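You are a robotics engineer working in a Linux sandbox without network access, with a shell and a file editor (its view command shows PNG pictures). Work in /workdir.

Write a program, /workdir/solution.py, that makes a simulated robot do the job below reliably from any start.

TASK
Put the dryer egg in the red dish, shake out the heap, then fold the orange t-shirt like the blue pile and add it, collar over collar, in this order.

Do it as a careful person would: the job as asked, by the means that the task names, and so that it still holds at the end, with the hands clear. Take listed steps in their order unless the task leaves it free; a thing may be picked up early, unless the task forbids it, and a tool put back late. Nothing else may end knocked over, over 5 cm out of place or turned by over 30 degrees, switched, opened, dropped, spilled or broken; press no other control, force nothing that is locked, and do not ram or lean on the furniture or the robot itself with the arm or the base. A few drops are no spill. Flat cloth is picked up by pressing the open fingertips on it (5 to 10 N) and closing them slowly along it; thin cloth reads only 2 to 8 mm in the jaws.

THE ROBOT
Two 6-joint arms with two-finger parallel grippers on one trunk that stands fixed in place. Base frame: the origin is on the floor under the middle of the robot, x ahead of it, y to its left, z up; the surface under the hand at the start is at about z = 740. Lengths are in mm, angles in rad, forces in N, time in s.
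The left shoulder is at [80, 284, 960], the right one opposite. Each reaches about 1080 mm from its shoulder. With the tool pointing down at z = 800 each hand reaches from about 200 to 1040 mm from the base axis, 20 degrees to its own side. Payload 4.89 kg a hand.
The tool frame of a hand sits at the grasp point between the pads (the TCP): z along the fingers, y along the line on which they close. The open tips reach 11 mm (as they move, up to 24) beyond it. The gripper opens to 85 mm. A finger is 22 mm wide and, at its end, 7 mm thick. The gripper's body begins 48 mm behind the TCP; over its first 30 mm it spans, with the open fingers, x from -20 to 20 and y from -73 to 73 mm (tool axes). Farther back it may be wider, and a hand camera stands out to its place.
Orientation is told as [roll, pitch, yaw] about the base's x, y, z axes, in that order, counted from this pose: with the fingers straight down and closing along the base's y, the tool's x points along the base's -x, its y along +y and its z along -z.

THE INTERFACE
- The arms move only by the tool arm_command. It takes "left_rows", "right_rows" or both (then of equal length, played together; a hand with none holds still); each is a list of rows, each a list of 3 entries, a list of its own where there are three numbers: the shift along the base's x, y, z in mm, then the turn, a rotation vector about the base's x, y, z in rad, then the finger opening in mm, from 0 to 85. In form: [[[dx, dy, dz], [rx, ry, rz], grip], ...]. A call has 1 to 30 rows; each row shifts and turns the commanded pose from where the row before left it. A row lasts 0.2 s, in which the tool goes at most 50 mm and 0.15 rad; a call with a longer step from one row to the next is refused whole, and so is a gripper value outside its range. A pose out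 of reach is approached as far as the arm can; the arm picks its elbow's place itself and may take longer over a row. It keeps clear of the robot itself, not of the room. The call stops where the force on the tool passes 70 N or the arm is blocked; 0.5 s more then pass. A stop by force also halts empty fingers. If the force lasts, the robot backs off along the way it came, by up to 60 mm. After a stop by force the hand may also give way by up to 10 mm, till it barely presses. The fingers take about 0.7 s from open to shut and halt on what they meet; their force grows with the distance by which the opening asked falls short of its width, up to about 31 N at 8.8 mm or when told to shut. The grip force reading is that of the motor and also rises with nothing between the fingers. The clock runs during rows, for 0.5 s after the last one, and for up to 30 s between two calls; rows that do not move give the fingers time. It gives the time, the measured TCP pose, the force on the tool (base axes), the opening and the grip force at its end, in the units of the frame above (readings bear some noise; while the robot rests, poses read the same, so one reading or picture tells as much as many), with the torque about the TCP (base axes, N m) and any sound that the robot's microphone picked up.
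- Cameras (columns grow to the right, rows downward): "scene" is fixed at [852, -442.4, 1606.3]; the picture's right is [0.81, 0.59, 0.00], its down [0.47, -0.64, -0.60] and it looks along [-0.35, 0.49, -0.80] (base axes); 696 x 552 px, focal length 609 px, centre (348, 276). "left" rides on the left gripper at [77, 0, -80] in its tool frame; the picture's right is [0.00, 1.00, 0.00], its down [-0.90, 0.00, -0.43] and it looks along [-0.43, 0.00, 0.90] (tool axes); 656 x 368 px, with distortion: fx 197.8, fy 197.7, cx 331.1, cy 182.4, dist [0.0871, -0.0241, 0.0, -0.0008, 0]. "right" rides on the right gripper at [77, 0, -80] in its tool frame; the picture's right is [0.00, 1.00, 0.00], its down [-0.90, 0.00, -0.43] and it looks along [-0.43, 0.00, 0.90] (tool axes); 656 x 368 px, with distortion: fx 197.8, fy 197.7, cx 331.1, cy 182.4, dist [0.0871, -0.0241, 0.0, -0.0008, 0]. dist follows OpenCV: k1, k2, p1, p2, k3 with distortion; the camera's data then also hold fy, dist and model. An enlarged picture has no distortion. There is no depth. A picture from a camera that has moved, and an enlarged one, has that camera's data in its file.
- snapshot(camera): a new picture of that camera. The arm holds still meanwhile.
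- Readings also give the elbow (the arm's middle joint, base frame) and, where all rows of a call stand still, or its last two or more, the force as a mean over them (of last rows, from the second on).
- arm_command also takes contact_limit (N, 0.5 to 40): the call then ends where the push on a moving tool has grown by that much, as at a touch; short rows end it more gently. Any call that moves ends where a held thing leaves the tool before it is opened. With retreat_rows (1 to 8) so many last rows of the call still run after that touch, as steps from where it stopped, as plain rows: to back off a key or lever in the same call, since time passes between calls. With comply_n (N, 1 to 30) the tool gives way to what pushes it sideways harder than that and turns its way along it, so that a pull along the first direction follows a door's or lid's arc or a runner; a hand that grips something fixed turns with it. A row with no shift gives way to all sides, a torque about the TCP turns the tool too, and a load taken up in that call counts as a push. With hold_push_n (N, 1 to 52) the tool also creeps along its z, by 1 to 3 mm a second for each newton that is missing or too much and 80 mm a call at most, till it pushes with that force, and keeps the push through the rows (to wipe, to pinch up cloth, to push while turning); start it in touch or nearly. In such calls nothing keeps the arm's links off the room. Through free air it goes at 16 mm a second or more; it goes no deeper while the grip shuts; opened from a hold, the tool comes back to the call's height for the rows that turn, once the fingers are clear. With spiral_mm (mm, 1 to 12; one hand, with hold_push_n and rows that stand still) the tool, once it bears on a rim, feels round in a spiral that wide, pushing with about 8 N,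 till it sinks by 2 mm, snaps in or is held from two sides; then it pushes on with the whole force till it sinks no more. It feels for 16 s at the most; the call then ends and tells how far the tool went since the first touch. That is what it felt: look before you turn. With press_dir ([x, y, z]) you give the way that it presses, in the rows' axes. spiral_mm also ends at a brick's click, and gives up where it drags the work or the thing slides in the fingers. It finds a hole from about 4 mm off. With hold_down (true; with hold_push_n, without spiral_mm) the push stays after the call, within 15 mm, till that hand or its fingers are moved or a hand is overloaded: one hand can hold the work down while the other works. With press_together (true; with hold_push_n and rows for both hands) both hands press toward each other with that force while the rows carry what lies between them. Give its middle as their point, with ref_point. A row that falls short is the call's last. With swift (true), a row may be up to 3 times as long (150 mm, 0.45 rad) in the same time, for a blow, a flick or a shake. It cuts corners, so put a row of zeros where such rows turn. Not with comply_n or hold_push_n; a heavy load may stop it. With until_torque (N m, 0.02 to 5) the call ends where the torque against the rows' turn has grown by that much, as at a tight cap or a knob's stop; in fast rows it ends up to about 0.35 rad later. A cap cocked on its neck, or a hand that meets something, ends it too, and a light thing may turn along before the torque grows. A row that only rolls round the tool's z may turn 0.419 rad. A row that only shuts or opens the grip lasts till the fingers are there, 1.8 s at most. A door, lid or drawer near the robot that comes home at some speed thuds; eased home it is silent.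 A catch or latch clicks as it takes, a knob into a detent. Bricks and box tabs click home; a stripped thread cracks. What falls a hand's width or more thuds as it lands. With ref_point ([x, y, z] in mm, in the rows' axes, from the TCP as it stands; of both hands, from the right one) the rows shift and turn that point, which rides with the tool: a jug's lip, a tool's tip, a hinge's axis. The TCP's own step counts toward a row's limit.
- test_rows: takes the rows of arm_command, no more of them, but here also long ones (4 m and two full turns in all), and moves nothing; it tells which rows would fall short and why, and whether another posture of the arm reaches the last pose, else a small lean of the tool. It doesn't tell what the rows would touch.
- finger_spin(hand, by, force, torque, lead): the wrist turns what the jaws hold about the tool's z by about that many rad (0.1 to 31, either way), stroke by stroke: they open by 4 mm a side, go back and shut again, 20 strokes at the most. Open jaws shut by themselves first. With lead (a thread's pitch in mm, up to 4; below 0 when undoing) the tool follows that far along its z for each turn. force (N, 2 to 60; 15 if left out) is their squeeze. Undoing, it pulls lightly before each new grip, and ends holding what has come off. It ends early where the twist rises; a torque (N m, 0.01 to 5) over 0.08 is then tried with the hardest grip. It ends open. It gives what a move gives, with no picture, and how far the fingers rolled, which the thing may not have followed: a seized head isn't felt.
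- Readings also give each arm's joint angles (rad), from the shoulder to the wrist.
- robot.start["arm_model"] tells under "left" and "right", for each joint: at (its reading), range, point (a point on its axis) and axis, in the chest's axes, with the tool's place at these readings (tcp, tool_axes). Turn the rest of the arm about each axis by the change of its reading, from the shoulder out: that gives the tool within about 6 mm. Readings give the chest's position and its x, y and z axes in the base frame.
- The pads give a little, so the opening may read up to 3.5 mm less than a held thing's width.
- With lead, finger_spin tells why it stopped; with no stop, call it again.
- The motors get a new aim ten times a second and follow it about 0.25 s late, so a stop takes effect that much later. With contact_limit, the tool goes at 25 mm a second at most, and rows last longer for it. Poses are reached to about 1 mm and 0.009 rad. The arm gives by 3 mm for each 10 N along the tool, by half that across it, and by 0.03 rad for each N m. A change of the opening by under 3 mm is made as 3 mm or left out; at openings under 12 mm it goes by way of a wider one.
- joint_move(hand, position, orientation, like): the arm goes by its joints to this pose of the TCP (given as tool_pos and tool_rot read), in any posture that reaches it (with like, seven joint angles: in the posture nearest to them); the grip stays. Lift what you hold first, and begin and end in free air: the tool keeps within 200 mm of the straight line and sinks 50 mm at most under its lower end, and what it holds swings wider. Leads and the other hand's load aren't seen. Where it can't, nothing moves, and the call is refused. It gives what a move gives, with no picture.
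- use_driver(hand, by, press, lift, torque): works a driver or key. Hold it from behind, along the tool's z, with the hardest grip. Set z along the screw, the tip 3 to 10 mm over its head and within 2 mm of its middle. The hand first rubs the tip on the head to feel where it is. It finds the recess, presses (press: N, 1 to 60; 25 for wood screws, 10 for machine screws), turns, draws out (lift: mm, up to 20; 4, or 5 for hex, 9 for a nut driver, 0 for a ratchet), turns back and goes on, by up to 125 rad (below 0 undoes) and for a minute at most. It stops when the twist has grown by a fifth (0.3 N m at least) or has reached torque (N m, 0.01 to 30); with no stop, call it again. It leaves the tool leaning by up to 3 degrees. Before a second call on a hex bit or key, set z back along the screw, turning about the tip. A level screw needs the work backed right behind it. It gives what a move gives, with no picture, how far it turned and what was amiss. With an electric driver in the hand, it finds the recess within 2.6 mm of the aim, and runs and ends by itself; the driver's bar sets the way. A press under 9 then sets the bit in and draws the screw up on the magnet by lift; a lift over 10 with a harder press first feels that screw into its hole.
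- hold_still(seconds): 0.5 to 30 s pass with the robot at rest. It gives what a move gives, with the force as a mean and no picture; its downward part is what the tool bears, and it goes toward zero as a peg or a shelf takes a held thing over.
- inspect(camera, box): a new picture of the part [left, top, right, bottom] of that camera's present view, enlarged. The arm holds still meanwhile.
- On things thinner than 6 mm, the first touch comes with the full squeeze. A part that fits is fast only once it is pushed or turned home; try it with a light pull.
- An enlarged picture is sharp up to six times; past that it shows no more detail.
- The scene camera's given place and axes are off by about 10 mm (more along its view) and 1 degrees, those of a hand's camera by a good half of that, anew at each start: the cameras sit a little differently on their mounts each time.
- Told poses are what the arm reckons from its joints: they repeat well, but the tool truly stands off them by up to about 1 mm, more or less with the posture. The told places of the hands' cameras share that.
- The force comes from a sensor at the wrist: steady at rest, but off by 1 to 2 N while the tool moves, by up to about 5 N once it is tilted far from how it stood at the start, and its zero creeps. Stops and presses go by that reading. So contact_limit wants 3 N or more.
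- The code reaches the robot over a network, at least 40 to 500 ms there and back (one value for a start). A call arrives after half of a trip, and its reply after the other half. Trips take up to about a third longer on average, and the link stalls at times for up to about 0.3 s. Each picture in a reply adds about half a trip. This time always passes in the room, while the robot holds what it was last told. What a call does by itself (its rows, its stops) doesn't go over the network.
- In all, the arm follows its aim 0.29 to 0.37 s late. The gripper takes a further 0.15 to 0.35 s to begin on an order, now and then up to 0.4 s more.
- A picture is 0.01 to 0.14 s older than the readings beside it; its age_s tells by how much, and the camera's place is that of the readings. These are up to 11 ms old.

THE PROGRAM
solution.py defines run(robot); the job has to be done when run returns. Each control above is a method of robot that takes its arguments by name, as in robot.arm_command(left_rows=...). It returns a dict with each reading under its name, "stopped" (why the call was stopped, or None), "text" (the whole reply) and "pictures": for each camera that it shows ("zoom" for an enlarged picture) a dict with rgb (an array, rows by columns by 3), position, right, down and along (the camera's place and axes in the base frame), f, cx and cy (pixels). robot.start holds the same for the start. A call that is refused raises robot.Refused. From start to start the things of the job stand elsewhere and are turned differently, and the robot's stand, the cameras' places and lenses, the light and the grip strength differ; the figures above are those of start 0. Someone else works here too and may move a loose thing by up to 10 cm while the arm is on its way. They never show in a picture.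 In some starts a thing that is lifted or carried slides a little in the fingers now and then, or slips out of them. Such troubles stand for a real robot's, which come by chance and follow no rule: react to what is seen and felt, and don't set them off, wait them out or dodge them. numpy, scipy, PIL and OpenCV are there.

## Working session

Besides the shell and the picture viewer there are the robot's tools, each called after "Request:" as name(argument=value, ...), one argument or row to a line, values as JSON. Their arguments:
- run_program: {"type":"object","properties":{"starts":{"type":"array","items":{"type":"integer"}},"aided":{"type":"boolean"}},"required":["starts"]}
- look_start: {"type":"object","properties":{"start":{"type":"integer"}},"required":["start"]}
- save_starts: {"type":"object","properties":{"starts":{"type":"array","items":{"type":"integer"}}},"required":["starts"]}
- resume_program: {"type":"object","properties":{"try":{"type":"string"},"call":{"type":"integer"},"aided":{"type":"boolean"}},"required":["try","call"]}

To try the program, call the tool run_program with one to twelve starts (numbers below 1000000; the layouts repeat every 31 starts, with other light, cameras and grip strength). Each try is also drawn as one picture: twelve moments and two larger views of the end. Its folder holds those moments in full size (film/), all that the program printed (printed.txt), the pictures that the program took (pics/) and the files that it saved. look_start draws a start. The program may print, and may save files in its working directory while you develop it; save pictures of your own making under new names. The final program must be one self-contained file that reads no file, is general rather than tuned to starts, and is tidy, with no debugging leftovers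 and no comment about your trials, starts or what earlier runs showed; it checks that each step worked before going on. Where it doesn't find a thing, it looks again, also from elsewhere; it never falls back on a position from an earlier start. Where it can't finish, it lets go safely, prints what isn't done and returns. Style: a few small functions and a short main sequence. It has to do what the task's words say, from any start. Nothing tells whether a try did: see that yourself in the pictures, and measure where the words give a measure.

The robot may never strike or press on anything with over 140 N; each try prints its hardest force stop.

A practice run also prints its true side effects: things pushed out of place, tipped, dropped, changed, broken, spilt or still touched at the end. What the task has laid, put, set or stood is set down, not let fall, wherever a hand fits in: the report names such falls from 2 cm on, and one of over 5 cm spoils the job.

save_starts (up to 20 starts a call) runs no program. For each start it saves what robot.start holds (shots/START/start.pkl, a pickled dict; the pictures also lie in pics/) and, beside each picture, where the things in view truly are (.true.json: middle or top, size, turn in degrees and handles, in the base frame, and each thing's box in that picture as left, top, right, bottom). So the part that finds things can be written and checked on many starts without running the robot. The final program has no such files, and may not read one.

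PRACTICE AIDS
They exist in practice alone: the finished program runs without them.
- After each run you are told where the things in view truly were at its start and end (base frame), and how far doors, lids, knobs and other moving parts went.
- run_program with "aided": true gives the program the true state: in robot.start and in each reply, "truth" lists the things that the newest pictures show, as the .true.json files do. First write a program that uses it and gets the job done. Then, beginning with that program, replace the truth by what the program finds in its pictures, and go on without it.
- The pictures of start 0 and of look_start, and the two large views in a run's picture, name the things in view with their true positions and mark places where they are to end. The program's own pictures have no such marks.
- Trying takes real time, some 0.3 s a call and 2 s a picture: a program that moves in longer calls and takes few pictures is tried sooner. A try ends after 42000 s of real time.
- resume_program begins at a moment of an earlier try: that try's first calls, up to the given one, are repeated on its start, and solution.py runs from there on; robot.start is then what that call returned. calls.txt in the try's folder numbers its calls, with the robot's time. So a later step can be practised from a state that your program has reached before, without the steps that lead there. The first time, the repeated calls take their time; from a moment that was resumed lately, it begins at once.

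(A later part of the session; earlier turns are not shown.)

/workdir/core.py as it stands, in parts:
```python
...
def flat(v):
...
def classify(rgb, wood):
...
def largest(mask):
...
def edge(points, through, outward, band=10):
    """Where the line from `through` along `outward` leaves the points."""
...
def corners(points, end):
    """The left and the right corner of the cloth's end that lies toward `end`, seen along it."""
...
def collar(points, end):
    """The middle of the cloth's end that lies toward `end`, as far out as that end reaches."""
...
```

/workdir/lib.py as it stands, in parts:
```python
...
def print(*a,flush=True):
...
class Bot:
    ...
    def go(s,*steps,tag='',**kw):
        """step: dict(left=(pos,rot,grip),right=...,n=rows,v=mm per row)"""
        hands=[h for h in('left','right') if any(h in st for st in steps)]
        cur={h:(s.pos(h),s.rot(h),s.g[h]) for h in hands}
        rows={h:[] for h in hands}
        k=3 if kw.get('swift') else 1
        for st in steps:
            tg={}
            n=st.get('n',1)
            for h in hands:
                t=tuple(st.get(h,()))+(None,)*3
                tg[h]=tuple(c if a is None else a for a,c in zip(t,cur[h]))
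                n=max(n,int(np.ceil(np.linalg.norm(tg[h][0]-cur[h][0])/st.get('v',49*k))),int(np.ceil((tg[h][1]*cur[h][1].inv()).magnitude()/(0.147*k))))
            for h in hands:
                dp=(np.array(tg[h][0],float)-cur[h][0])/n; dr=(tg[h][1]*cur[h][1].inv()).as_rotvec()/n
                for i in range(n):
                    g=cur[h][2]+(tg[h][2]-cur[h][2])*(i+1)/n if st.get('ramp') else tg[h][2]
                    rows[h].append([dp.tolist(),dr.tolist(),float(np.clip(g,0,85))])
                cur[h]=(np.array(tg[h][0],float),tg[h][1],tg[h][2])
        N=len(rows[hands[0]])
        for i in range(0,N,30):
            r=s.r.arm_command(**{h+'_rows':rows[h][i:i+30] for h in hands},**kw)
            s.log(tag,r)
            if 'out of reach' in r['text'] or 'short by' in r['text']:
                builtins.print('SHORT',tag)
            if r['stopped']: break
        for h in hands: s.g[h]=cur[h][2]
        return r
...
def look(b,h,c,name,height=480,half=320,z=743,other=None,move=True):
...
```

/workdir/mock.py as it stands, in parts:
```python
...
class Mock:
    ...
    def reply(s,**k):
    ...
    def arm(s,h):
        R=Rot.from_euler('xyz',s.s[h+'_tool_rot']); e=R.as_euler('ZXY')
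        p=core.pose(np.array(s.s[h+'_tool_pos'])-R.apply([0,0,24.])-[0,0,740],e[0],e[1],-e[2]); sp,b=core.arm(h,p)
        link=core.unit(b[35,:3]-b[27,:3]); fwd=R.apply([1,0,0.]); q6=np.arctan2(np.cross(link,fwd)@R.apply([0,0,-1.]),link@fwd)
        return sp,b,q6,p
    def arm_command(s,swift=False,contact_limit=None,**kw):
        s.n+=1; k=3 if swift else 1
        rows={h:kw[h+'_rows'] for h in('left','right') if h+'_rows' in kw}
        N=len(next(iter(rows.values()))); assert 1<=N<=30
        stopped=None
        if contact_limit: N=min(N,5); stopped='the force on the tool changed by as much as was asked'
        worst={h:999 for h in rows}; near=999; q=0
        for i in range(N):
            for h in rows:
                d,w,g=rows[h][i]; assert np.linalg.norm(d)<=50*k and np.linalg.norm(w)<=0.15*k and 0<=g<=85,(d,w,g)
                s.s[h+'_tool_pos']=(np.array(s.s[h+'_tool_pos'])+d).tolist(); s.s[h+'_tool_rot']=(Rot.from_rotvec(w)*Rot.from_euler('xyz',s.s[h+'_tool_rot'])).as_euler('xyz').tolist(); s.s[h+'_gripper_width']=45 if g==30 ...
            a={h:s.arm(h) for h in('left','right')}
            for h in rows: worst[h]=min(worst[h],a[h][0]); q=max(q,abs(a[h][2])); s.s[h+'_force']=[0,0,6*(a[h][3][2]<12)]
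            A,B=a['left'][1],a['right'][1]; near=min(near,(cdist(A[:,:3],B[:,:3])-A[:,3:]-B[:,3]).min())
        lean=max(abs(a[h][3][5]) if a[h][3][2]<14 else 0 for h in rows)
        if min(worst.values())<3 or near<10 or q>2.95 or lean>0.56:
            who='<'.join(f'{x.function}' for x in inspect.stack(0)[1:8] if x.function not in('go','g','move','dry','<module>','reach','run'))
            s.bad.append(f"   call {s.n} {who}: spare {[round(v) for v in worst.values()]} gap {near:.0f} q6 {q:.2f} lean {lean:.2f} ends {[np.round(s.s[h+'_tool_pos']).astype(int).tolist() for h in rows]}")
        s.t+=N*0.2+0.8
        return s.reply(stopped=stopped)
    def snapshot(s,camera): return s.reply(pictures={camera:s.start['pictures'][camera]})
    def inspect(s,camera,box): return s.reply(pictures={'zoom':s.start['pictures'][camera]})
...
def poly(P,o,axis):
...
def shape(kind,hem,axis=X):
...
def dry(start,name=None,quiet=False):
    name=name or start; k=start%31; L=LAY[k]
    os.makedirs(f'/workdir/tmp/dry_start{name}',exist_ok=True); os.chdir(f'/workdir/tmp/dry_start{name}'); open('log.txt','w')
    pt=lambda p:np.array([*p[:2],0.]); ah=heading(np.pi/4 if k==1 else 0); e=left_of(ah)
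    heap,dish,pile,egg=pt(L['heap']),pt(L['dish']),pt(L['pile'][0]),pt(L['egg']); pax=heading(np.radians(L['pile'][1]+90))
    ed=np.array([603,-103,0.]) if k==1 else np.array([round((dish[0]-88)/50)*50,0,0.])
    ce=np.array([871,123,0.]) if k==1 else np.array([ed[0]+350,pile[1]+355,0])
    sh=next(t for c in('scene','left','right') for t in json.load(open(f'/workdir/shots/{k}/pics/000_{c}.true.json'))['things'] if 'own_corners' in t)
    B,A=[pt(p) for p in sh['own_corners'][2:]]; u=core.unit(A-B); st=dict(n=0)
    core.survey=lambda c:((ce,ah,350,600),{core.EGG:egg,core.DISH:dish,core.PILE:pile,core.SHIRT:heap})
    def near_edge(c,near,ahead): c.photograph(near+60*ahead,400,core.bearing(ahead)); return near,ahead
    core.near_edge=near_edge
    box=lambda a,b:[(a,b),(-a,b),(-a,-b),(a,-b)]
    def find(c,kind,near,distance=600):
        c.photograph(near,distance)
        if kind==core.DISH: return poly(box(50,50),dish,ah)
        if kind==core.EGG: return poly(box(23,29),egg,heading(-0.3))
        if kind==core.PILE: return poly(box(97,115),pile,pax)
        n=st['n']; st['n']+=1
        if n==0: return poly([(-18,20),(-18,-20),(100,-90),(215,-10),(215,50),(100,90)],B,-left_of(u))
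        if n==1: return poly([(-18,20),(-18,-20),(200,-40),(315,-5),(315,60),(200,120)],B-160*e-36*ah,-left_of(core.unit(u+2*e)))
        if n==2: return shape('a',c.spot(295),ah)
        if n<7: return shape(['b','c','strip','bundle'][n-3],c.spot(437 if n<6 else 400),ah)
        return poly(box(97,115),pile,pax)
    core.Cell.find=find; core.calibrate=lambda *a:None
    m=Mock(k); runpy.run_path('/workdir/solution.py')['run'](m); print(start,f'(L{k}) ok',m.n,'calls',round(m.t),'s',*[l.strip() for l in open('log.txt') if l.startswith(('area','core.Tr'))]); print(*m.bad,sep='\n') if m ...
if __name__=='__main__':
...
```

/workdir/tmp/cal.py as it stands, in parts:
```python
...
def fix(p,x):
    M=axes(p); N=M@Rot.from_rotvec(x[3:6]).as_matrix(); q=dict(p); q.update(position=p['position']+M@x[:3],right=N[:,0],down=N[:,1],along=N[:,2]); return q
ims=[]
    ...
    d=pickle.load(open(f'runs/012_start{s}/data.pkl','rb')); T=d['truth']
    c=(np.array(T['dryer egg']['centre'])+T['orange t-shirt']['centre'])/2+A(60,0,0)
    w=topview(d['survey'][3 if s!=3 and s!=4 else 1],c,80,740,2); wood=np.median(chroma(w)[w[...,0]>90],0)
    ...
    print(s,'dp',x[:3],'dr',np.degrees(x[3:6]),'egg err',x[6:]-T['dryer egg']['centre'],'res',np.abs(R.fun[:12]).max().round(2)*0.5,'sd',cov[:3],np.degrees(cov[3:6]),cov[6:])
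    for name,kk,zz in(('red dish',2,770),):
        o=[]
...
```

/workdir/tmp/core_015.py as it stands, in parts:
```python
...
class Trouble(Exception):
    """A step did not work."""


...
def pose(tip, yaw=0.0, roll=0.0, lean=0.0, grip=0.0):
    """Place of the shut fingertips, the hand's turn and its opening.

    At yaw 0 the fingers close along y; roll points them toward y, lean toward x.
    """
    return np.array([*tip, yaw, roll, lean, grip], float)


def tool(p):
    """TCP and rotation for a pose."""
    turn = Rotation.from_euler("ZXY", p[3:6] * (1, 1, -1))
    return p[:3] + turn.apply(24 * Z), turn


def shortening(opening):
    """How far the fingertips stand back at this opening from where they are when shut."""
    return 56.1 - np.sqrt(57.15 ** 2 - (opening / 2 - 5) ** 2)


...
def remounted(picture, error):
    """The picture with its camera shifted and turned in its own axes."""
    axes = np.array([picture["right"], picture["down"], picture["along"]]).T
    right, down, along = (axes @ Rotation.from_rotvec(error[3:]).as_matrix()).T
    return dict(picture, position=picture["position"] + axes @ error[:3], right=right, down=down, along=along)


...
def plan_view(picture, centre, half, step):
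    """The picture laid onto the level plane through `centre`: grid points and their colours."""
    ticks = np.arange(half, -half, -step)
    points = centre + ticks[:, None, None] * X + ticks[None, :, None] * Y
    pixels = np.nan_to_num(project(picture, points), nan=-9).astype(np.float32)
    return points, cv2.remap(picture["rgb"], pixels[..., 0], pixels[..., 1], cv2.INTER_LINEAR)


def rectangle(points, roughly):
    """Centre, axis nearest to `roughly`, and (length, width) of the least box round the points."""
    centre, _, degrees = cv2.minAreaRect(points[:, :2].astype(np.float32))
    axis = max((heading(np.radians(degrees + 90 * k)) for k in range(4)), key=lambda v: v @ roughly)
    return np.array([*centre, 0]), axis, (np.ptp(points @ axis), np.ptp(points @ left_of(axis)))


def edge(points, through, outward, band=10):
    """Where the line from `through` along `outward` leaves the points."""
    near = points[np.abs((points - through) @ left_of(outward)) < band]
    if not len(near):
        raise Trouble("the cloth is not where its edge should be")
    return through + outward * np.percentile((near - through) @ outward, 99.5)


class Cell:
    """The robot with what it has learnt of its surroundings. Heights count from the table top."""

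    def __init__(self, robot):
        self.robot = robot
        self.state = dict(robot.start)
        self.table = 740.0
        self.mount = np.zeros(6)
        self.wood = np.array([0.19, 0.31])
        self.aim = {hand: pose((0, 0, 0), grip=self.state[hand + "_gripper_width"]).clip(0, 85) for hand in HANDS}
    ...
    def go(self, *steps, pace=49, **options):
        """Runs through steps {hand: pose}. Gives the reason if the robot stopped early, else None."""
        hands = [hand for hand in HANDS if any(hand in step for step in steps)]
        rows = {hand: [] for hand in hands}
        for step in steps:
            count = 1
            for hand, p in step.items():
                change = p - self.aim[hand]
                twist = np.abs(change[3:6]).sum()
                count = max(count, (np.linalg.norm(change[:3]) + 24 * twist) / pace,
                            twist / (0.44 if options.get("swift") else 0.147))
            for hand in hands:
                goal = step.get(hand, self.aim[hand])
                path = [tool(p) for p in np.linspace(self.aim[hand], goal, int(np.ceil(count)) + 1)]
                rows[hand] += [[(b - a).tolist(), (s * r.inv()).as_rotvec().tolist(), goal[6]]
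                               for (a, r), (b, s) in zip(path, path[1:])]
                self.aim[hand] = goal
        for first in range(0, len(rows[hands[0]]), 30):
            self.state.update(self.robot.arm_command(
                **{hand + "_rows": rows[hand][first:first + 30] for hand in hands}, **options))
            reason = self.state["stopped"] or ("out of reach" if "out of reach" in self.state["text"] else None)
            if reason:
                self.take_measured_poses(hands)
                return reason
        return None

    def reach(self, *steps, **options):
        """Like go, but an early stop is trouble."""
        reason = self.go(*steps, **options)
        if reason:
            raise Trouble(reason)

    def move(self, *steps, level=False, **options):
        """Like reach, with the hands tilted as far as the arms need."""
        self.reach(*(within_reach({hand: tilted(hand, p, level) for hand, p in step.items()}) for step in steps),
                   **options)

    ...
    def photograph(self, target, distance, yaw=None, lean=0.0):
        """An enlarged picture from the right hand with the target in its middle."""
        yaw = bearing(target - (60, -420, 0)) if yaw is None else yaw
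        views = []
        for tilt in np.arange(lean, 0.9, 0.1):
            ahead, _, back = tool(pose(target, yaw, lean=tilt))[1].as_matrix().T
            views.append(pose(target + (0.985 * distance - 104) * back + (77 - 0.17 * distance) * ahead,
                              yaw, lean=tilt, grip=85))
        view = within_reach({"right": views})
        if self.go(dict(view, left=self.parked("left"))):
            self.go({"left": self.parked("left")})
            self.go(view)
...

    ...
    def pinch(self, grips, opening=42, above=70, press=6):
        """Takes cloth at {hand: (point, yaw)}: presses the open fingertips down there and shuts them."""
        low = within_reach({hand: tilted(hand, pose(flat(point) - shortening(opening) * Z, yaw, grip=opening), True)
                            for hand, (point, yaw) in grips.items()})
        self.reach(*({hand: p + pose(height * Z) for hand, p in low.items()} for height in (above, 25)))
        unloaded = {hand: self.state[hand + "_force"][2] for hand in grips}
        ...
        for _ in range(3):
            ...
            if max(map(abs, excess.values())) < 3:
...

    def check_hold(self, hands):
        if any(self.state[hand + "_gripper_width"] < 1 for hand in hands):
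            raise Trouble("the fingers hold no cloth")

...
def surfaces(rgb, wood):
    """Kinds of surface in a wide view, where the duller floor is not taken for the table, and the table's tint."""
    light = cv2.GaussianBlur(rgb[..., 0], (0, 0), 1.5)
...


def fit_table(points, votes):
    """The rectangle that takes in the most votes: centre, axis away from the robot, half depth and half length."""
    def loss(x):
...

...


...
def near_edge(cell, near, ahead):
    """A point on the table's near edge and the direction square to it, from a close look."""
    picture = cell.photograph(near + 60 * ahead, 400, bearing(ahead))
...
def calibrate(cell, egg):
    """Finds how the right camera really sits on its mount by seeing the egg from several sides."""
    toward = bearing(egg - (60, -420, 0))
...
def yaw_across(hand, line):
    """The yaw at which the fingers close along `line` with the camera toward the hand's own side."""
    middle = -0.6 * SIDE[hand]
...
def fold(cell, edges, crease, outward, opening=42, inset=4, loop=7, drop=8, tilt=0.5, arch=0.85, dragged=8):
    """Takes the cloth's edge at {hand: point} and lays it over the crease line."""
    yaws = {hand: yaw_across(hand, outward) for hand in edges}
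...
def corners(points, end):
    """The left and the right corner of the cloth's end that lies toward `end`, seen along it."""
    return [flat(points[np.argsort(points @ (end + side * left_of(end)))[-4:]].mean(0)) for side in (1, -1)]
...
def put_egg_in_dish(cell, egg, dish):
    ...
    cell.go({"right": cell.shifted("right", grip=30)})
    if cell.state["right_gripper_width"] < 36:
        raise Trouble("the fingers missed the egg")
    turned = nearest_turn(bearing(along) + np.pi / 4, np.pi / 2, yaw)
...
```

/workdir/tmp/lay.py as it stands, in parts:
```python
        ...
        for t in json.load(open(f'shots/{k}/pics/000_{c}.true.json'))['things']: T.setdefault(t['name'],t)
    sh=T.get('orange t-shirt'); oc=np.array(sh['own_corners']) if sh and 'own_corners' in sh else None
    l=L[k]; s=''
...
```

```bash
cd /workdir; cat > tmp/ana.py <<'E'
import sys,glob,pickle,re,numpy as np,ast
sys.path.insert(0,'/workdir'); from core import *
np.set_printoptions(precision=1,suppress=True,linewidth=200)
def pts(f,kind=SHIRT):
    o,step,rgb=pickle.load(open(f,'rb')); m=classify(rgb,np.array([.19,.31]))==kind
    if kind==SHIRT: m=ndimage.binary_closing(m,iterations=2)
    v,u=np.nonzero(largest(m)); return flat(o)-step*v[:,None]*X-step*u[:,None]*Y, step
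def truths(r):
    return [ast.literal_eval(l.split('shirt ',1)[1]) for l in open(r+'/log.txt') if '   shirt {' in l]
E
python - <<'E'
exec(open('/workdir/tmp/ana.py').read())
for s in (93,95,100,102,107,115,119,120,123):
    r=f'runs/016_start{s}'; T=truths(r)
    # align truth list by lies_open peak
    k=int(np.argmax([t['lies_open'] for t in T]))
    print(s)
    for j,n in enumerate((10,11,12)):
        P,step=pts(f'{r}/top_{n}.pkl'); t=T[k+j]
        l,rr=corners(P,X); hem=(l+rr)/2
        prof=[(edge(P,hem-d*X,Y,4)[1],edge(P,hem-d*X,-Y,4)[1]) for d in (20,110,200,300,360)]
        print('  ',n,'hem',l[:2],rr[:2],'L',np.array([p[0] for p in prof]).round(),'R',np.array([p[1] for p in prof]).round(),'col',collar(P,-X)[:2].round(),'neck',t['neck'],'top',t['top_z'],'area',round(len(P)*step**2/1000),t['lies_open'])
E
```

```text
93
   10 hem [940.6 197.8] [ 948.4 -107.1] L [198. 201. 198. 281. 228.] R [-114. -118. -120. -182. -132.] col [525.  75.] neck [531, 49, 743] top 762.0 area 144 0.96
   11 hem [957.1 137.8] [957.8 -93.6] L [141. 151. 153. 153. 155.] R [ -99. -107. -112. -175. -138.] col [527.  68.] neck [534, 49, 742] top 766.0 area 115 0.75
   12 hem [960.1 129.9] [966.1 -30.6] L [132. 140. 144. 147. 152.] R [-34. -37. -39. -34. -33.] col [528.  57.] neck [537, 45, 742] top 775.0 area 77 0.51
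95
   10 hem [798.5 141.5] [ 798.5 -154.7] L [145. 148. 146. 226. 184.] R [-163. -170. -172. -226. -176.] col [401.  35.] neck [422, -7, 741] top 776.0 area 137 0.9
   11 hem [800.8  83.4] [ 803.8 -142. ] L [ 88.  99. 104. 110. 114.] R [-151. -158. -162. -221. -169.] col [382.  21.] neck [387, -6, 742] top 771.0 area 113 0.75
   12 hem [801.9  81.2] [810.5 -83.8] L [ 85. 100. 110. 124. 131.] R [-88. -86. -76. -65. -61.] col [382.  24.] neck [388, 9, 742] top 770.0 area 79 0.53
100
   10 hem [792.4 300.7] [802.2  -3.4] L [301. 301. 297. 373. 331.] R [-11. -18. -21. -84. -33.] col [386. 126.] neck [398, 152, 742] top 766.0 area 142 0.95
   11 hem [809.7 244.5] [813.8   9.4] L [247. 244. 235. 220. 215.] R [ -0. -12. -20. -89. -39.] col [384. 149.] neck [393, 140, 742] top 763.0 area 109 0.72
   12 hem [815.8 241.3] [812.8  -5.9] L [243. 239. 230. 221. 215.] R [ -8. -18. -23. -88. -44.] col [385. 149.] neck [394, 140, 742] top 761.0 area 111 0.73
102
   10 hem [887.8 151.5] [ 890.8 -150. ] L [154. 159. 159. 243. 169.] R [-158. -158. -158. -213. -168.] col [499.  -2.] neck [519, -1, 742] top 767.0 area 138 0.92
   11 hem [910.7  93. ] [ 900.6 -139.2] L [97. 99. 94. 90. 88.] R [-147. -151. -154. -215. -186.] col [482.   9.] neck [488, 5, 742] top 774.0 area 108 0.72
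   12 hem [908.8  89.2] [907.7 -85.2] L [93. 94. 93. 91. 90.] R [-89. -89. -84. -81. -81.] col [479.  10.] neck [486, 8, 742] top 774.0 area 75 0.52
107
   10 hem [739.9 151.4] [ 733.9 -156.1] L [151. 154. 155. 240. 154.] R [-161. -161. -160. -211. -152.] col [347.   5.] neck [350, 23, 753] top 769.0 area 135 0.91
   11 hem [754.9  65.5] [ 744. -149.] L [68. 77. 82. 79. 79.] R [-158. -161. -164. -223. -178.] col [332.   6.] neck [341, -7, 742] top 768.0 area 104 0.69
   12 hem [750.8  85. ] [758.3 -73.6] L [86. 88. 91. 92. 92.] R [-79. -85. -85. -85. -86.] col [330.  14.] neck [336, 3, 742] top 771.0 area 74 0.5
115
   10 hem [743.6 200.5] [ 748.1 -104.8] L [199. 200. 197. 274. 232.] R [-118. -121. -122. -181. -134.] col [342.  36.] neck [345, 54, 748] top 772.0 area 142 0.93
   11 hem [757.8 136.7] [749.6 -98.4] L [139. 137. 133. 125. 125.] R [-110. -115. -120. -179. -149.] col [332.  27.] neck [335, 47, 742] top 774.0 area 109 0.73
   12 hem [758.6 139. ] [757.1 -41. ] L [140. 139. 136. 131. 130.] R [-44. -50. -50. -52. -56.] col [333.  33.] neck [335, 50, 743] top 775.0 area 79 0.53
119
   10 hem [737.7 205.2] [742.6 -99.7] L [206. 205. 203. 281. 230.] R [-108. -114. -117. -179. -106.] col [336.  56.] neck [335, 46, 744] top 765.0 area 142 0.94
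   11 hem [755.  136.9] [755.  -90.3] L [140. 140. 137. 128. 135.] R [ -99. -107. -113. -175. -133.] col [333.  41.] neck [334, 44, 742] top 776.0 area 107 0.71
   12 hem [756.9 133.6] [761.  -28.8] L [137. 140. 141. 137. 141.] R [-31. -36. -37. -33. -39.] col [334.  43.] neck [335, 47, 742] top 773.0 area 74 0.49
120
   10 hem [944.6 261.7] [943.9 -36.8] L [263. 265. 266. 353. 279.] R [ -46.  -50.  -49. -103.  -61.] col [540. 129.] neck [546, 131, 742] top 762.0 area 139 0.93
   11 hem [955.5 207.7] [951.4 -27.1] L [209. 212. 210. 206. 205.] R [-37. -41. -44. -98. -72.] col [530. 135.] neck [534, 118, 742] top 764.0 area 109 0.73
   12 hem [956.6 200.9] [946.1  23.9] L [206. 214. 221. 226. 227.] R [22. 29. 43. 53. 55.] col [527. 141.] neck [532, 139, 742] top 769.0 area 76 0.51
123
   10 hem [942.3 147.6] [ 943.4 -164. ] L [144. 147. 149. 237. 169.] R [-171. -172. -172. -220. -160.] col [531.  21.] neck [538, 1, 742] top 765.0 area 141 0.94
   11 hem [956.2  91.4] [ 947.9 -147.5] L [97. 96. 90. 90. 99.] R [-154. -160. -160. -211. -164.] col [526.  14.] neck [530, 4, 742] top 769.0 area 109 0.71
   12 hem [961.   72.2] [954.3 -89. ] L [ 80.  86.  90.  96. 102.] R [-93. -90. -81. -78. -78.] col [526.  19.] neck [533, 4, 742] top 793.0 area 75 0.5
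```

```bash
cd /workdir; cp core.py tmp/core_016.py; cat > core.py <<'E'
"""Puts the dryer egg in its dish, shakes out the heap, folds the t-shirt and adds it to the pile.

Lengths are in mm. Directions on the table are as the robot sees them, and heights count from the table top.
"""
import itertools

import cv2
import numpy as np
from scipy import ndimage
from scipy.optimize import least_squares, minimize
from scipy.spatial.distance import cdist
from scipy.spatial.transform import Rotation
from scipy.special import expit
from scipy.stats import theilslopes

X, Y, Z = np.eye(3)
TABLE_HEIGHT = 740
HANDS = ("left", "right")
SIDE = {"left": 1, "right": -1}
SHOULDER = {hand: np.array([60, 420 * SIDE[hand], 220]) for hand in HANDS}
TILTS = sorted(np.arange(-5, 11) / 10, key=abs)

WOOD, EGG, DISH, PILE, SHIRT, GREY, DARK = range(7)
NAMES = {EGG: "dryer egg", DISH: "red dish", PILE: "blue pile", SHIRT: "orange t-shirt"}
# log(R/G) and log(G/B) of each kind of surface, less those of the table.
TINTS = np.array([(0, 0), (.03, -.75), (.58, -.23), (-.45, -.58), (.26, .21), (-.19, -.31)])


class Trouble(Exception):
    """A step did not work."""


# Geometry

def unit(v):
    return v / np.linalg.norm(v)


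def flat(v):
    return v * (1, 1, 0)


def heading(angle):
    return np.array([np.cos(angle), np.sin(angle), 0])


def bearing(v):
    return np.arctan2(v[1], v[0])


def left_of(v):
    return np.cross(Z, v)


def nearest_turn(angle, period, near):
    return (angle - near + period / 2) % period + near - period / 2


# The arms

def pose(tip, yaw=0.0, roll=0.0, lean=0.0, grip=0.0):
    """Place of the shut fingertips, the hand's turn and its opening.

    At yaw 0 the fingers close along y; roll points them toward y, lean toward x.
    """
    return np.array([*tip, yaw, roll, lean, grip], float)


def tool(p):
    """TCP and rotation for a pose."""
    turn = Rotation.from_euler("ZXY", p[3:6] * (1, 1, -1))
    return p[:3] + turn.apply(24 * Z), turn


def shortening(opening):
    """How far the fingertips stand back at this opening from where they are when shut."""
    return 56.1 - np.sqrt(57.15 ** 2 - (opening / 2 - 5) ** 2)


def arm(hand, p):
    """The reach left over at a pose, outward or inward, and balls (x, y, z, radius) that cover the arm there."""
    tcp, turn = tool(p)
    ahead, across, back = turn.as_matrix().T
    side, shoulder, wrist = SIDE[hand], SHOULDER[hand], tcp + 242 * back
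    away = flat(wrist - shoulder)
    radial = heading(bearing(away) + side * np.arcsin(min(1, 134 / np.linalg.norm(away))))
    offset = side * left_of(radial)
    knuckle = wrist - 100 * unit(np.cross(left_of(radial), back))
    r, z = (knuckle - shoulder) @ radial, knuckle[2] - shoulder[2]
    span = np.hypot(r, z)
    rise = np.arctan2(z, r) + np.arccos(np.clip((span ** 2 + 425 ** 2 - 392 ** 2) / (850 * span), -1, 1))
    elbow = shoulder + 425 * (np.cos(rise) * radial + np.sin(rise) * Z)
    limbs = [(shoulder - 138 * offset, elbow - 138 * offset, 58), (elbow, knuckle + 127 * offset, 48),
             (knuckle + 127 * offset, knuckle, 45), (knuckle, wrist, 45), (wrist + 50 * back, tcp + 100 * back, 45),
             (tcp + 65 * back - 45 * across, tcp + 65 * back + 45 * across, 28),
             (tcp + 85 * back, tcp + 85 * back - 77 * ahead, 25), (tcp + 60 * back, tcp, 20)]
    balls = np.vstack([np.linspace([*a, r], [*b, r], 9) for a, b, r in limbs])
    return min(817 - span, np.linalg.norm(away) - 280), balls


def gap(a, b):
    return (cdist(a[:, :3], b[:, :3]) - a[:, 3:] - b[:, 3]).min()


def easiest(choices):
    """Picks one pose for each hand, the earlier the better, so that the arms reach and keep apart: (strain, step)."""
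    rated = [[(p, rank, *arm(hand, p)) for rank, p in enumerate(poses)] for hand, poses in choices.items()]

    def strain(combination):
        total = sum(0.7 * rank + max(0, 20 - spare) for _, rank, spare, _ in combination)
        if len(combination) == 2:
            total += max(0, 35 - gap(*(entry[3] for entry in combination)))
        return total

    best = min(itertools.product(*rated), key=strain)
    return strain(best), {hand: entry[0] for hand, entry in zip(choices, best)}


def tilted(hand, p, level):
    """The pose with the fingers ever more tilted from or to the shoulder; `level` keeps its roll."""
    away = unit(flat(p[:3] - SHOULDER[hand]))
    roll, lean = away @ left_of(heading(p[3])), away @ heading(p[3])
    if level:
        roll, lean = 0, np.copysign(0.65, lean)
    return [p + pose(11 * abs(np.sin(t * lean)) * Z, 0, t * roll, t * lean) for t in TILTS]


def within_reach(step, level=False):
    return easiest({hand: tilted(hand, p, level) for hand, p in step.items()})[1]


def halfway(hand, a, b):
    """The pose between two others, bowed away from the shoulder."""
    middle = (a + b) / 2
    away, *ends = (flat(p[:3] - SHOULDER[hand]) for p in (middle, a, b))
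    radius = min(380, np.linalg.norm(ends, axis=1).mean())
    return middle + pose(unit(away) * max(0, radius - np.linalg.norm(away)))


# Pictures

def project(picture, points):
    d = points - picture["position"]
    depth = d @ picture["along"]
    depth = np.where(depth > 1, depth, np.nan)
    x, y = d @ picture["right"] / depth, d @ picture["down"] / depth
    if picture.get("dist") is not None:
        k1, k2, p1, p2, k3 = picture["dist"]
        r2 = np.where(x * x + y * y < 3.2, x * x + y * y, np.nan)
        k = 1 + k1 * r2 + k2 * r2 ** 2 + k3 * r2 ** 3
        x, y = x * k + 2 * p1 * x * y + p2 * (r2 + 2 * x * x), y * k + p1 * (r2 + 2 * y * y) + 2 * p2 * x * y
    return np.stack([picture["cx"] + picture["f"] * x, picture["cy"] + picture.get("fy", picture["f"]) * y], -1)


def colours(picture, points):
    """What the picture shows at a grid of points; black outside it."""
    pixels = np.nan_to_num(project(picture, points), nan=-9).astype(np.float32)
    return cv2.remap(picture["rgb"], pixels[..., 0], pixels[..., 1], cv2.INTER_LINEAR)


def plan_view(picture, centre, half, step):
    """The picture laid onto the level plane through `centre`: grid points and their colours."""
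    ticks = np.arange(half, -half, -step)
    points = centre + ticks[:, None, None] * X + ticks[None, :, None] * Y
    return points, colours(picture, points)


def remounted(picture, error):
    """The picture with its camera shifted and turned in its own axes."""
    axes = np.array([picture["right"], picture["down"], picture["along"]]).T
    right, down, along = (axes @ Rotation.from_rotvec(error[3:]).as_matrix()).T
    return dict(picture, position=picture["position"] + axes @ error[:3], right=right, down=down, along=along)


def tint(rgb):
    logs = np.log(cv2.GaussianBlur(rgb.astype(np.float32), (0, 0), 0.8) + 4)
    return logs[..., :2] - logs[..., 1:]


def classify(rgb, wood):
    """The kind of surface at each pixel, given roughly the table's tint."""
    shade = tint(rgb) - wood
    for _ in range(2):
        kinds = np.linalg.norm(shade[..., None, :] - TINTS, axis=-1).argmin(-1)
        kinds[rgb.max(-1) < 55] = DARK
        if (kinds == WOOD).any():
            shade = shade - np.median(shade[kinds == WOOD], 0)
    return kinds


def surfaces(rgb, wood):
    """Kinds of surface in a wide view, where the duller floor is not taken for the table, and the table's tint."""
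    light = cv2.GaussianBlur(rgb[..., 0], (0, 0), 1.5)
    woody = classify(rgb, wood) == WOOD
    wood = np.median(tint(rgb)[woody & (light >= np.percentile(light[woody], 75))], 0)
    kinds = classify(rgb, wood)
    kinds[(kinds == WOOD) & (light < cv2.threshold(light[woody], 0, 255, cv2.THRESH_OTSU)[0])] = GREY
    return kinds, wood


def largest(mask):
    labels, count = ndimage.label(ndimage.binary_opening(mask))
    if not count:
        return labels > 0
    return ndimage.binary_fill_holes(labels == 1 + np.bincount(labels.ravel())[1:].argmax())


# Outlines

def rectangle(points, roughly):
    """Centre, axis nearest to `roughly`, and (length, width) of the least box round the points."""
    centre, _, degrees = cv2.minAreaRect(points[:, :2].astype(np.float32))
    axis = max((heading(np.radians(degrees + 90 * k)) for k in range(4)), key=lambda v: v @ roughly)
    return np.array([*centre, 0]), axis, (np.ptp(points @ axis), np.ptp(points @ left_of(axis)))


def edge(points, through, outward, band=10):
    """Where the line from `through` along `outward` leaves the points."""
    near = points[np.abs((points - through) @ left_of(outward)) < band]
    if not len(near):
        raise Trouble("the cloth is not where its edge should be")
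    return through + outward * np.percentile((near - through) @ outward, 99.5)


def corners(points, end):
    """The left and the right corner of the cloth's end that lies toward `end`, seen along it."""
    return [flat(points[np.argsort(points @ (end + side * left_of(end)))[-4:]].mean(0)) for side in (1, -1)]


def guide_line(points, end, depth, sides=(1, -1)):
    """The line along one side of the cloth, or midway between both, from `end` to `depth`: its start and direction."""
    start = np.mean(corners(points, end), 0)
    marks = [np.mean([edge(points, start - d * end, side * left_of(end)) for side in sides], 0)
             for d in np.linspace(40, depth, 6)]
    axis = unit(np.mean(marks[:3], 0) - np.mean(marks[3:], 0))
    middle = np.mean(marks, 0)
    return middle + ((start - middle) @ axis) * axis, axis


def longest(points, roughly):
    """The direction of the longest line through the points."""
    hull = cv2.convexHull(points[:, :2].astype(np.float32))[:, 0]
    a, b = np.unravel_index(cdist(hull, hull).argmax(), (len(hull), len(hull)))
    line = unit(np.append(hull[a] - hull[b], 0))
    return line if line @ roughly > 0 else -line


def loose_end(points, outward, depth, toward):
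    """Where to take the end of the cloth that sticks out along `outward`, near its side that lies `toward`."""
    end = flat(points[points @ outward > (points @ outward).max() - depth])
    across = left_of(outward) * np.sign(left_of(outward) @ toward)
    low, high = np.percentile(end @ across, (2, 98))
    middle = end.mean(0)
    middle += across * (max((low + high) / 2, high - 22) - middle @ across)
    return edge(end, middle, outward, 12) - 14 * outward


def fit_table(points, votes):
    """The rectangle that takes in the most votes: centre, axis away from the robot, half depth and half length."""
    def loss(x):
        d, ahead = points[::2, ::2] - (*x[:2], 0), heading(x[2] / 500)
        inside = expit((x[3] - abs(d @ ahead)) / 5) * expit((x[4] - abs(d @ left_of(ahead))) / 5)
        return -(votes[::2, ::2] * inside).sum()

    top = points[largest(ndimage.binary_opening(votes > 0, iterations=4))]
    across = np.linalg.svd(top - top.mean(0), full_matrices=False)[2][1]
    centre, ahead, size = rectangle(top, across * np.sign(across[0]))
    x = minimize(loss, [*centre[:2], 500 * bearing(ahead), size[0] / 2, size[1] / 2], method="BFGS",
                 options={"maxiter": 30}).x
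    return np.array([*x[:2], 0]), heading(x[2] / 500), x[3], x[4]


class Cell:
    """The robot with what it has learnt of its surroundings."""

    def __init__(self, robot):
        self.robot = robot
        self.state = dict(robot.start)
        self.aim = {hand: pose(0 * Z, grip=min(85, self.state[hand + "_gripper_width"])) for hand in HANDS}
        self.take_measured_poses(HANDS)
        self.lookouts = itertools.cycle(((500, 315, 416), (450, 520, 416), (600, 230, 380)))
        self.mount = np.zeros(6)
        self.wood = np.array([0.19, 0.31])
        self.table, self.places, self.fold_size = None, {}, None
        self.origin, self.ahead, self.left = 0 * X, X, Y

    def take_measured_poses(self, hands):
        for hand in hands:
            turn = Rotation.from_euler("xyz", self.state[hand + "_tool_rot"])
            yaw, roll, pitch = turn.as_euler("ZXY")
            tip = self.state[hand + "_tool_pos"] - turn.apply(24 * Z) - TABLE_HEIGHT * Z
            self.aim[hand] = pose(tip, nearest_turn(yaw, 2 * np.pi, self.aim[hand][3]), roll, -pitch, self.aim[hand][6])

    def go(self, *steps, pace=49, **options):
        """Runs through steps {hand: pose}. Gives the reason if the robot stopped early, else None."""
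        hands = [hand for hand in HANDS if any(hand in step for step in steps)]
        rows = {hand: [] for hand in hands}
        for step in steps:
            count = 1
            for hand, p in step.items():
                change = p - self.aim[hand]
                twist = np.abs(change[3:6]).sum()
                count = max(count, (np.linalg.norm(change[:3]) + 24 * twist) / pace,
                            twist / (0.44 if options.get("swift") else 0.147))
            for hand in hands:
                goal = step.get(hand, self.aim[hand])
                path = [tool(p) for p in np.linspace(self.aim[hand], goal, int(np.ceil(count)) + 1)]
                rows[hand] += [[(b - a).tolist(), (s * r.inv()).as_rotvec().tolist(), goal[6]]
                               for (a, r), (b, s) in zip(path, path[1:])]
                self.aim[hand] = goal
        for first in range(0, len(rows[hands[0]]), 30):
            self.state.update(self.robot.arm_command(
                **{hand + "_rows": rows[hand][first:first + 30] for hand in hands}, **options))
            reason = self.state["stopped"] or ("out of reach" if "out of reach" in self.state["text"] else None)
            if reason:
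                self.take_measured_poses(hands)
                return reason
        return None

    def reach(self, *steps, **options):
        """Like go, but an early stop is trouble."""
        reason = self.go(*steps, **options)
        if reason:
            raise Trouble(reason)

    def move(self, *steps, **options):
        """Like reach, with the hands tilted as far as the arms need."""
        self.reach(*map(within_reach, steps), **options)

    def travel(self, step):
        """Takes the hands through free air, one after the other if the arms would else come too close."""
        def route(turns):
            poses = [dict(self.aim)]
            for hands in turns:
                poses.append({**poses[-1], **{h: halfway(h, self.aim[h], step[h]) for h in hands if h in step}})
                poses.append({**poses[-1], **{h: step[h] for h in hands if h in step}})
            return poses

        def room(poses):
            return min(40, *(gap(*(arm(hand, a[hand] + t * (b[hand] - a[hand]))[1] for hand in HANDS))
                             for a, b in zip(poses, poses[1:]) for t in np.linspace(0, 1, 6)))

        return self.go(*max(map(route, ([HANDS], [["left"], ["right"]], [["right"], ["left"]])), key=room)[1:])

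    def shifted(self, hand, shift=0 * Z, grip=None):
        p = self.aim[hand] + pose(shift)
        p[6] = p[6] if grip is None else grip
        return p

    def parked(self, hand):
        return pose((330, 580 * SIDE[hand], 300), -0.8 * SIDE[hand], grip=self.aim[hand][6])

    def park(self):
        self.travel({hand: self.parked(hand) for hand in HANDS})

    def yaw_across(self, hand, line):
        """The yaw at which the fingers close along `line` with the camera toward the hand's own side."""
        return nearest_turn(bearing(line) - np.pi / 2, np.pi, bearing(self.ahead) - 0.6 * SIDE[hand])

    def spot(self, depth, height=0):
        """A point on the middle line of the work area, `depth` in from the table's near edge."""
        return self.origin + depth * self.ahead + height * Z

    def abreast(self, depth, height, span):
        """Poses for both hands, `span` apart on either side of that line."""
        return {hand: pose(self.spot(depth, height) + SIDE[hand] * span / 2 * self.left,
                           self.yaw_across(hand, self.ahead)) for hand in HANDS}

    def picture(self, reply):
        picture = next(iter(reply["pictures"].values()))
        return dict(picture, position=picture["position"] - TABLE_HEIGHT * Z)

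    def photograph(self, target, distance, yaw=None, lean=0.0):
        """An enlarged picture from the right hand with the target in its middle."""
        yaw = bearing(target - SHOULDER["right"]) if yaw is None else yaw
        views = []
        for tilt in TILTS:
            ahead, _, back = tool(pose(target, yaw, lean=lean + tilt))[1].as_matrix().T
            views.append(pose(target + (0.985 * distance - 104) * back + (77 - 0.17 * distance) * ahead,
                              yaw, lean=lean + tilt, grip=85))
        step = easiest({"left": [self.parked("left")], "right": views})[1]
        if self.travel(step):
            for hand in HANDS:
                self.go({hand: step[hand]})
        return remounted(self.picture(self.robot.inspect(camera="right", box=[150, 0, 510, 230])), self.mount)

    def find(self, kind, height, distance):
        """The points that a thing covers at this height. Looks again till it is seen whole, from above."""
        for _ in range(4):
            if kind in self.places:
                near = flat(self.places.pop(kind)) + height * Z
                points, rgb = plan_view(self.photograph(near, distance), near, 0.7 * distance, distance / 400)
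                seen = largest(ndimage.binary_closing(classify(rgb, self.wood) == kind, iterations=2))
                if seen.sum() > 200:
                    self.places[kind] = points[seen].mean(0)
                    whole = ndimage.binary_erosion(rgb.any(-1), iterations=4)[seen].all()
                    if whole and np.linalg.norm(self.places[kind] - near) < 0.2 * distance:
                        return points[seen]
                    distance *= 1 if whole else 1.1
                    continue
            survey(self)
        raise Trouble(f"the {NAMES[kind]} was not found")

    def pinch(self, grips, opening=42, press=6, sweep=0 * Z):
        """Takes cloth at {hand: (point, yaw)}: presses the open fingertips down there and shuts them.

        With `sweep`, the finger on that side stays put and the other one does all the closing.
        """
        low = within_reach({hand: pose(point - shortening(opening) * Z, yaw, grip=opening)
                            for hand, (point, yaw) in grips.items()}, level=True)
        self.travel(within_reach({hand: p + pose(130 * Z) for hand, p in low.items()}))
        self.reach({hand: p + pose(25 * Z) for hand, p in low.items()})
        unloaded = {hand: self.state[hand + "_force"][2] for hand in grips}
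        self.reach(*({hand: p + pose(height * Z) for hand, p in low.items()} for height in (10, 0)))
        for _ in range(3):
            excess = {hand: self.state[hand + "_force"][2] - unloaded[hand] - press for hand in grips}
            if max(map(abs, excess.values())) < 3:
                break
            self.reach({hand: self.shifted(hand, excess[hand] / 4 * Z) for hand in grips})
        gaps = (*np.linspace(opening, 14, 6)[1:], 0, 0) if sweep.any() else (0,)
        self.reach(*({hand: self.shifted(hand, (opening - width) / 2 * sweep, width) for hand in grips}
                     for width in gaps))
        self.check_hold(grips)

    def check_hold(self, hands):
        if any(self.state[hand + "_gripper_width"] < 1 for hand in hands):
            raise Trouble("the fingers hold no cloth")

    def let_go(self, hands, opening=45, sweep=0 * Z):
        """Opens the fingers, the hand moving along `sweep` so that the rear one stays put, and draws them back."""
        gaps = (*np.linspace(14, opening, 3), opening) if sweep.any() else (opening,)
        self.go(*({hand: self.shifted(hand, width / 2 * sweep, width) for hand in hands} for width in gaps))
        self.go({hand: self.shifted(hand, tool(self.aim[hand])[1].apply(25 * Z) + 45 * Z) for hand in hands})

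    def back_off(self):
        """Sets down what the hands hold and lets go."""
        holding = [hand for hand in HANDS if self.state[hand + "_gripper_width"] > self.aim[hand][6] + 1.2]
        if holding:
            self.go({hand: self.shifted(hand, (6 - self.aim[hand][2]) * Z) for hand in holding}, contact_limit=5)
        self.let_go(HANDS, 56)

    def persist(self, step, *args, tries=3):
        """Does a step, beginning it anew when it goes wrong."""
        for left in reversed(range(tries)):
            try:
                return step(self, *args)
            except (Trouble, self.robot.Refused, ValueError) as trouble:
                print(f"{step.__name__}: {trouble}")
                self.back_off()
                if not left:
                    raise Trouble("it went wrong again and again") from trouble


# Getting to know the table

def survey(cell):
    """Looks round with both hands, each time from elsewhere, for the table and the rough places of the things."""
    lookout, views = np.array(next(cell.lookouts)), []
    for lean in (-0.25, 0.3):
        cell.travel(within_reach({hand: pose(lookout * (1, SIDE[hand], 1), lean=lean, grip=85) for hand in HANDS}))
        for hand in HANDS:
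            points, rgb = plan_view(cell.picture(cell.robot.snapshot(camera=hand)), 750 * X, 1100, 5)
            kinds, wood = surfaces(rgb, cell.wood)
            views.append(kinds)
    cell.wood = wood
    count = {kind: (np.array(views) == kind).sum(0) for kind in range(DARK)}
    cell.table = centre, ahead, depth, length = fit_table(points, np.sign(count[WOOD] - count[GREY]))
    inside = (abs((points - centre) @ ahead) < depth - 10) & (abs((points - centre) @ left_of(ahead)) < length - 10)
    for kind in NAMES:
        seen = largest(inside & (count[kind] >= count[WOOD].clip(1)))
        if seen.any():
            cell.places[kind] = points[seen].mean(0)


def calibrate(cell):
    """Finds how the right camera really sits on its mount by seeing the egg from several sides."""
    egg = flat(cell.places[EGG]) + 26 * Z
    toward = bearing(egg - SHOULDER["right"])
    sightings = []
    for turn, distance, lean, aside in ((-1.5, 420, 0, 0), (-1.5, 220, -.4, 0), (0, 420, 0, 130),
                                        (1.5, 220, .3, 0), (1.5, 420, 0, 0), (0, 420, .3, -130)):
        picture = cell.photograph(egg + aside * left_of(heading(toward)), distance, toward + turn, lean)
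        rows, columns = np.nonzero(largest(classify(picture["rgb"], cell.wood) == EGG))
        if not len(rows):
            raise Trouble("the egg is out of view")
        rays = np.column_stack([columns - picture["cx"], rows - picture["cy"], 0 * rows + picture["f"]])
        ray = (rays / np.linalg.norm(rays, axis=1, keepdims=True) ** 4).sum(0)
        sightings.append((picture, ray[:2] / ray[2] * picture["f"] + (picture["cx"], picture["cy"])))

    def misfit(x):
        misses = [2 * (project(remounted(picture, x[:6]), x[6:]) - pixel) for picture, pixel in sightings]
        return np.concatenate([*misses, x[:3] / 4, x[3:6] / 0.007])

    cell.mount += least_squares(misfit, [*np.zeros(6), *egg], x_scale=[1, 1, 1, .002, .002, .002, 1, 1, 1]).x[:6]


def near_edge(cell, near, ahead):
    """A point on the table's near edge and the direction square to it, from a close look."""
    picture = cell.photograph(near + 60 * ahead, 400, bearing(ahead))
    depths, sides = np.arange(-60, 60, 1.5), np.arange(-180, 181, 12)
    points = near + depths[:, None, None] * ahead + sides[None, :, None] * left_of(ahead)
    light = colours(dict(picture, rgb=cv2.GaussianBlur(picture["rgb"], (0, 0), 1)), points)[..., 0].astype(float)
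    steps = depths[np.cumsum(light - light.mean(0), 0).argmin(0)] + 0.75
    slope, offset = theilslopes(steps, sides, method="joint")[:2]
    return near + offset * ahead, unit(ahead - slope * left_of(ahead))


def choose_work_area(cell):
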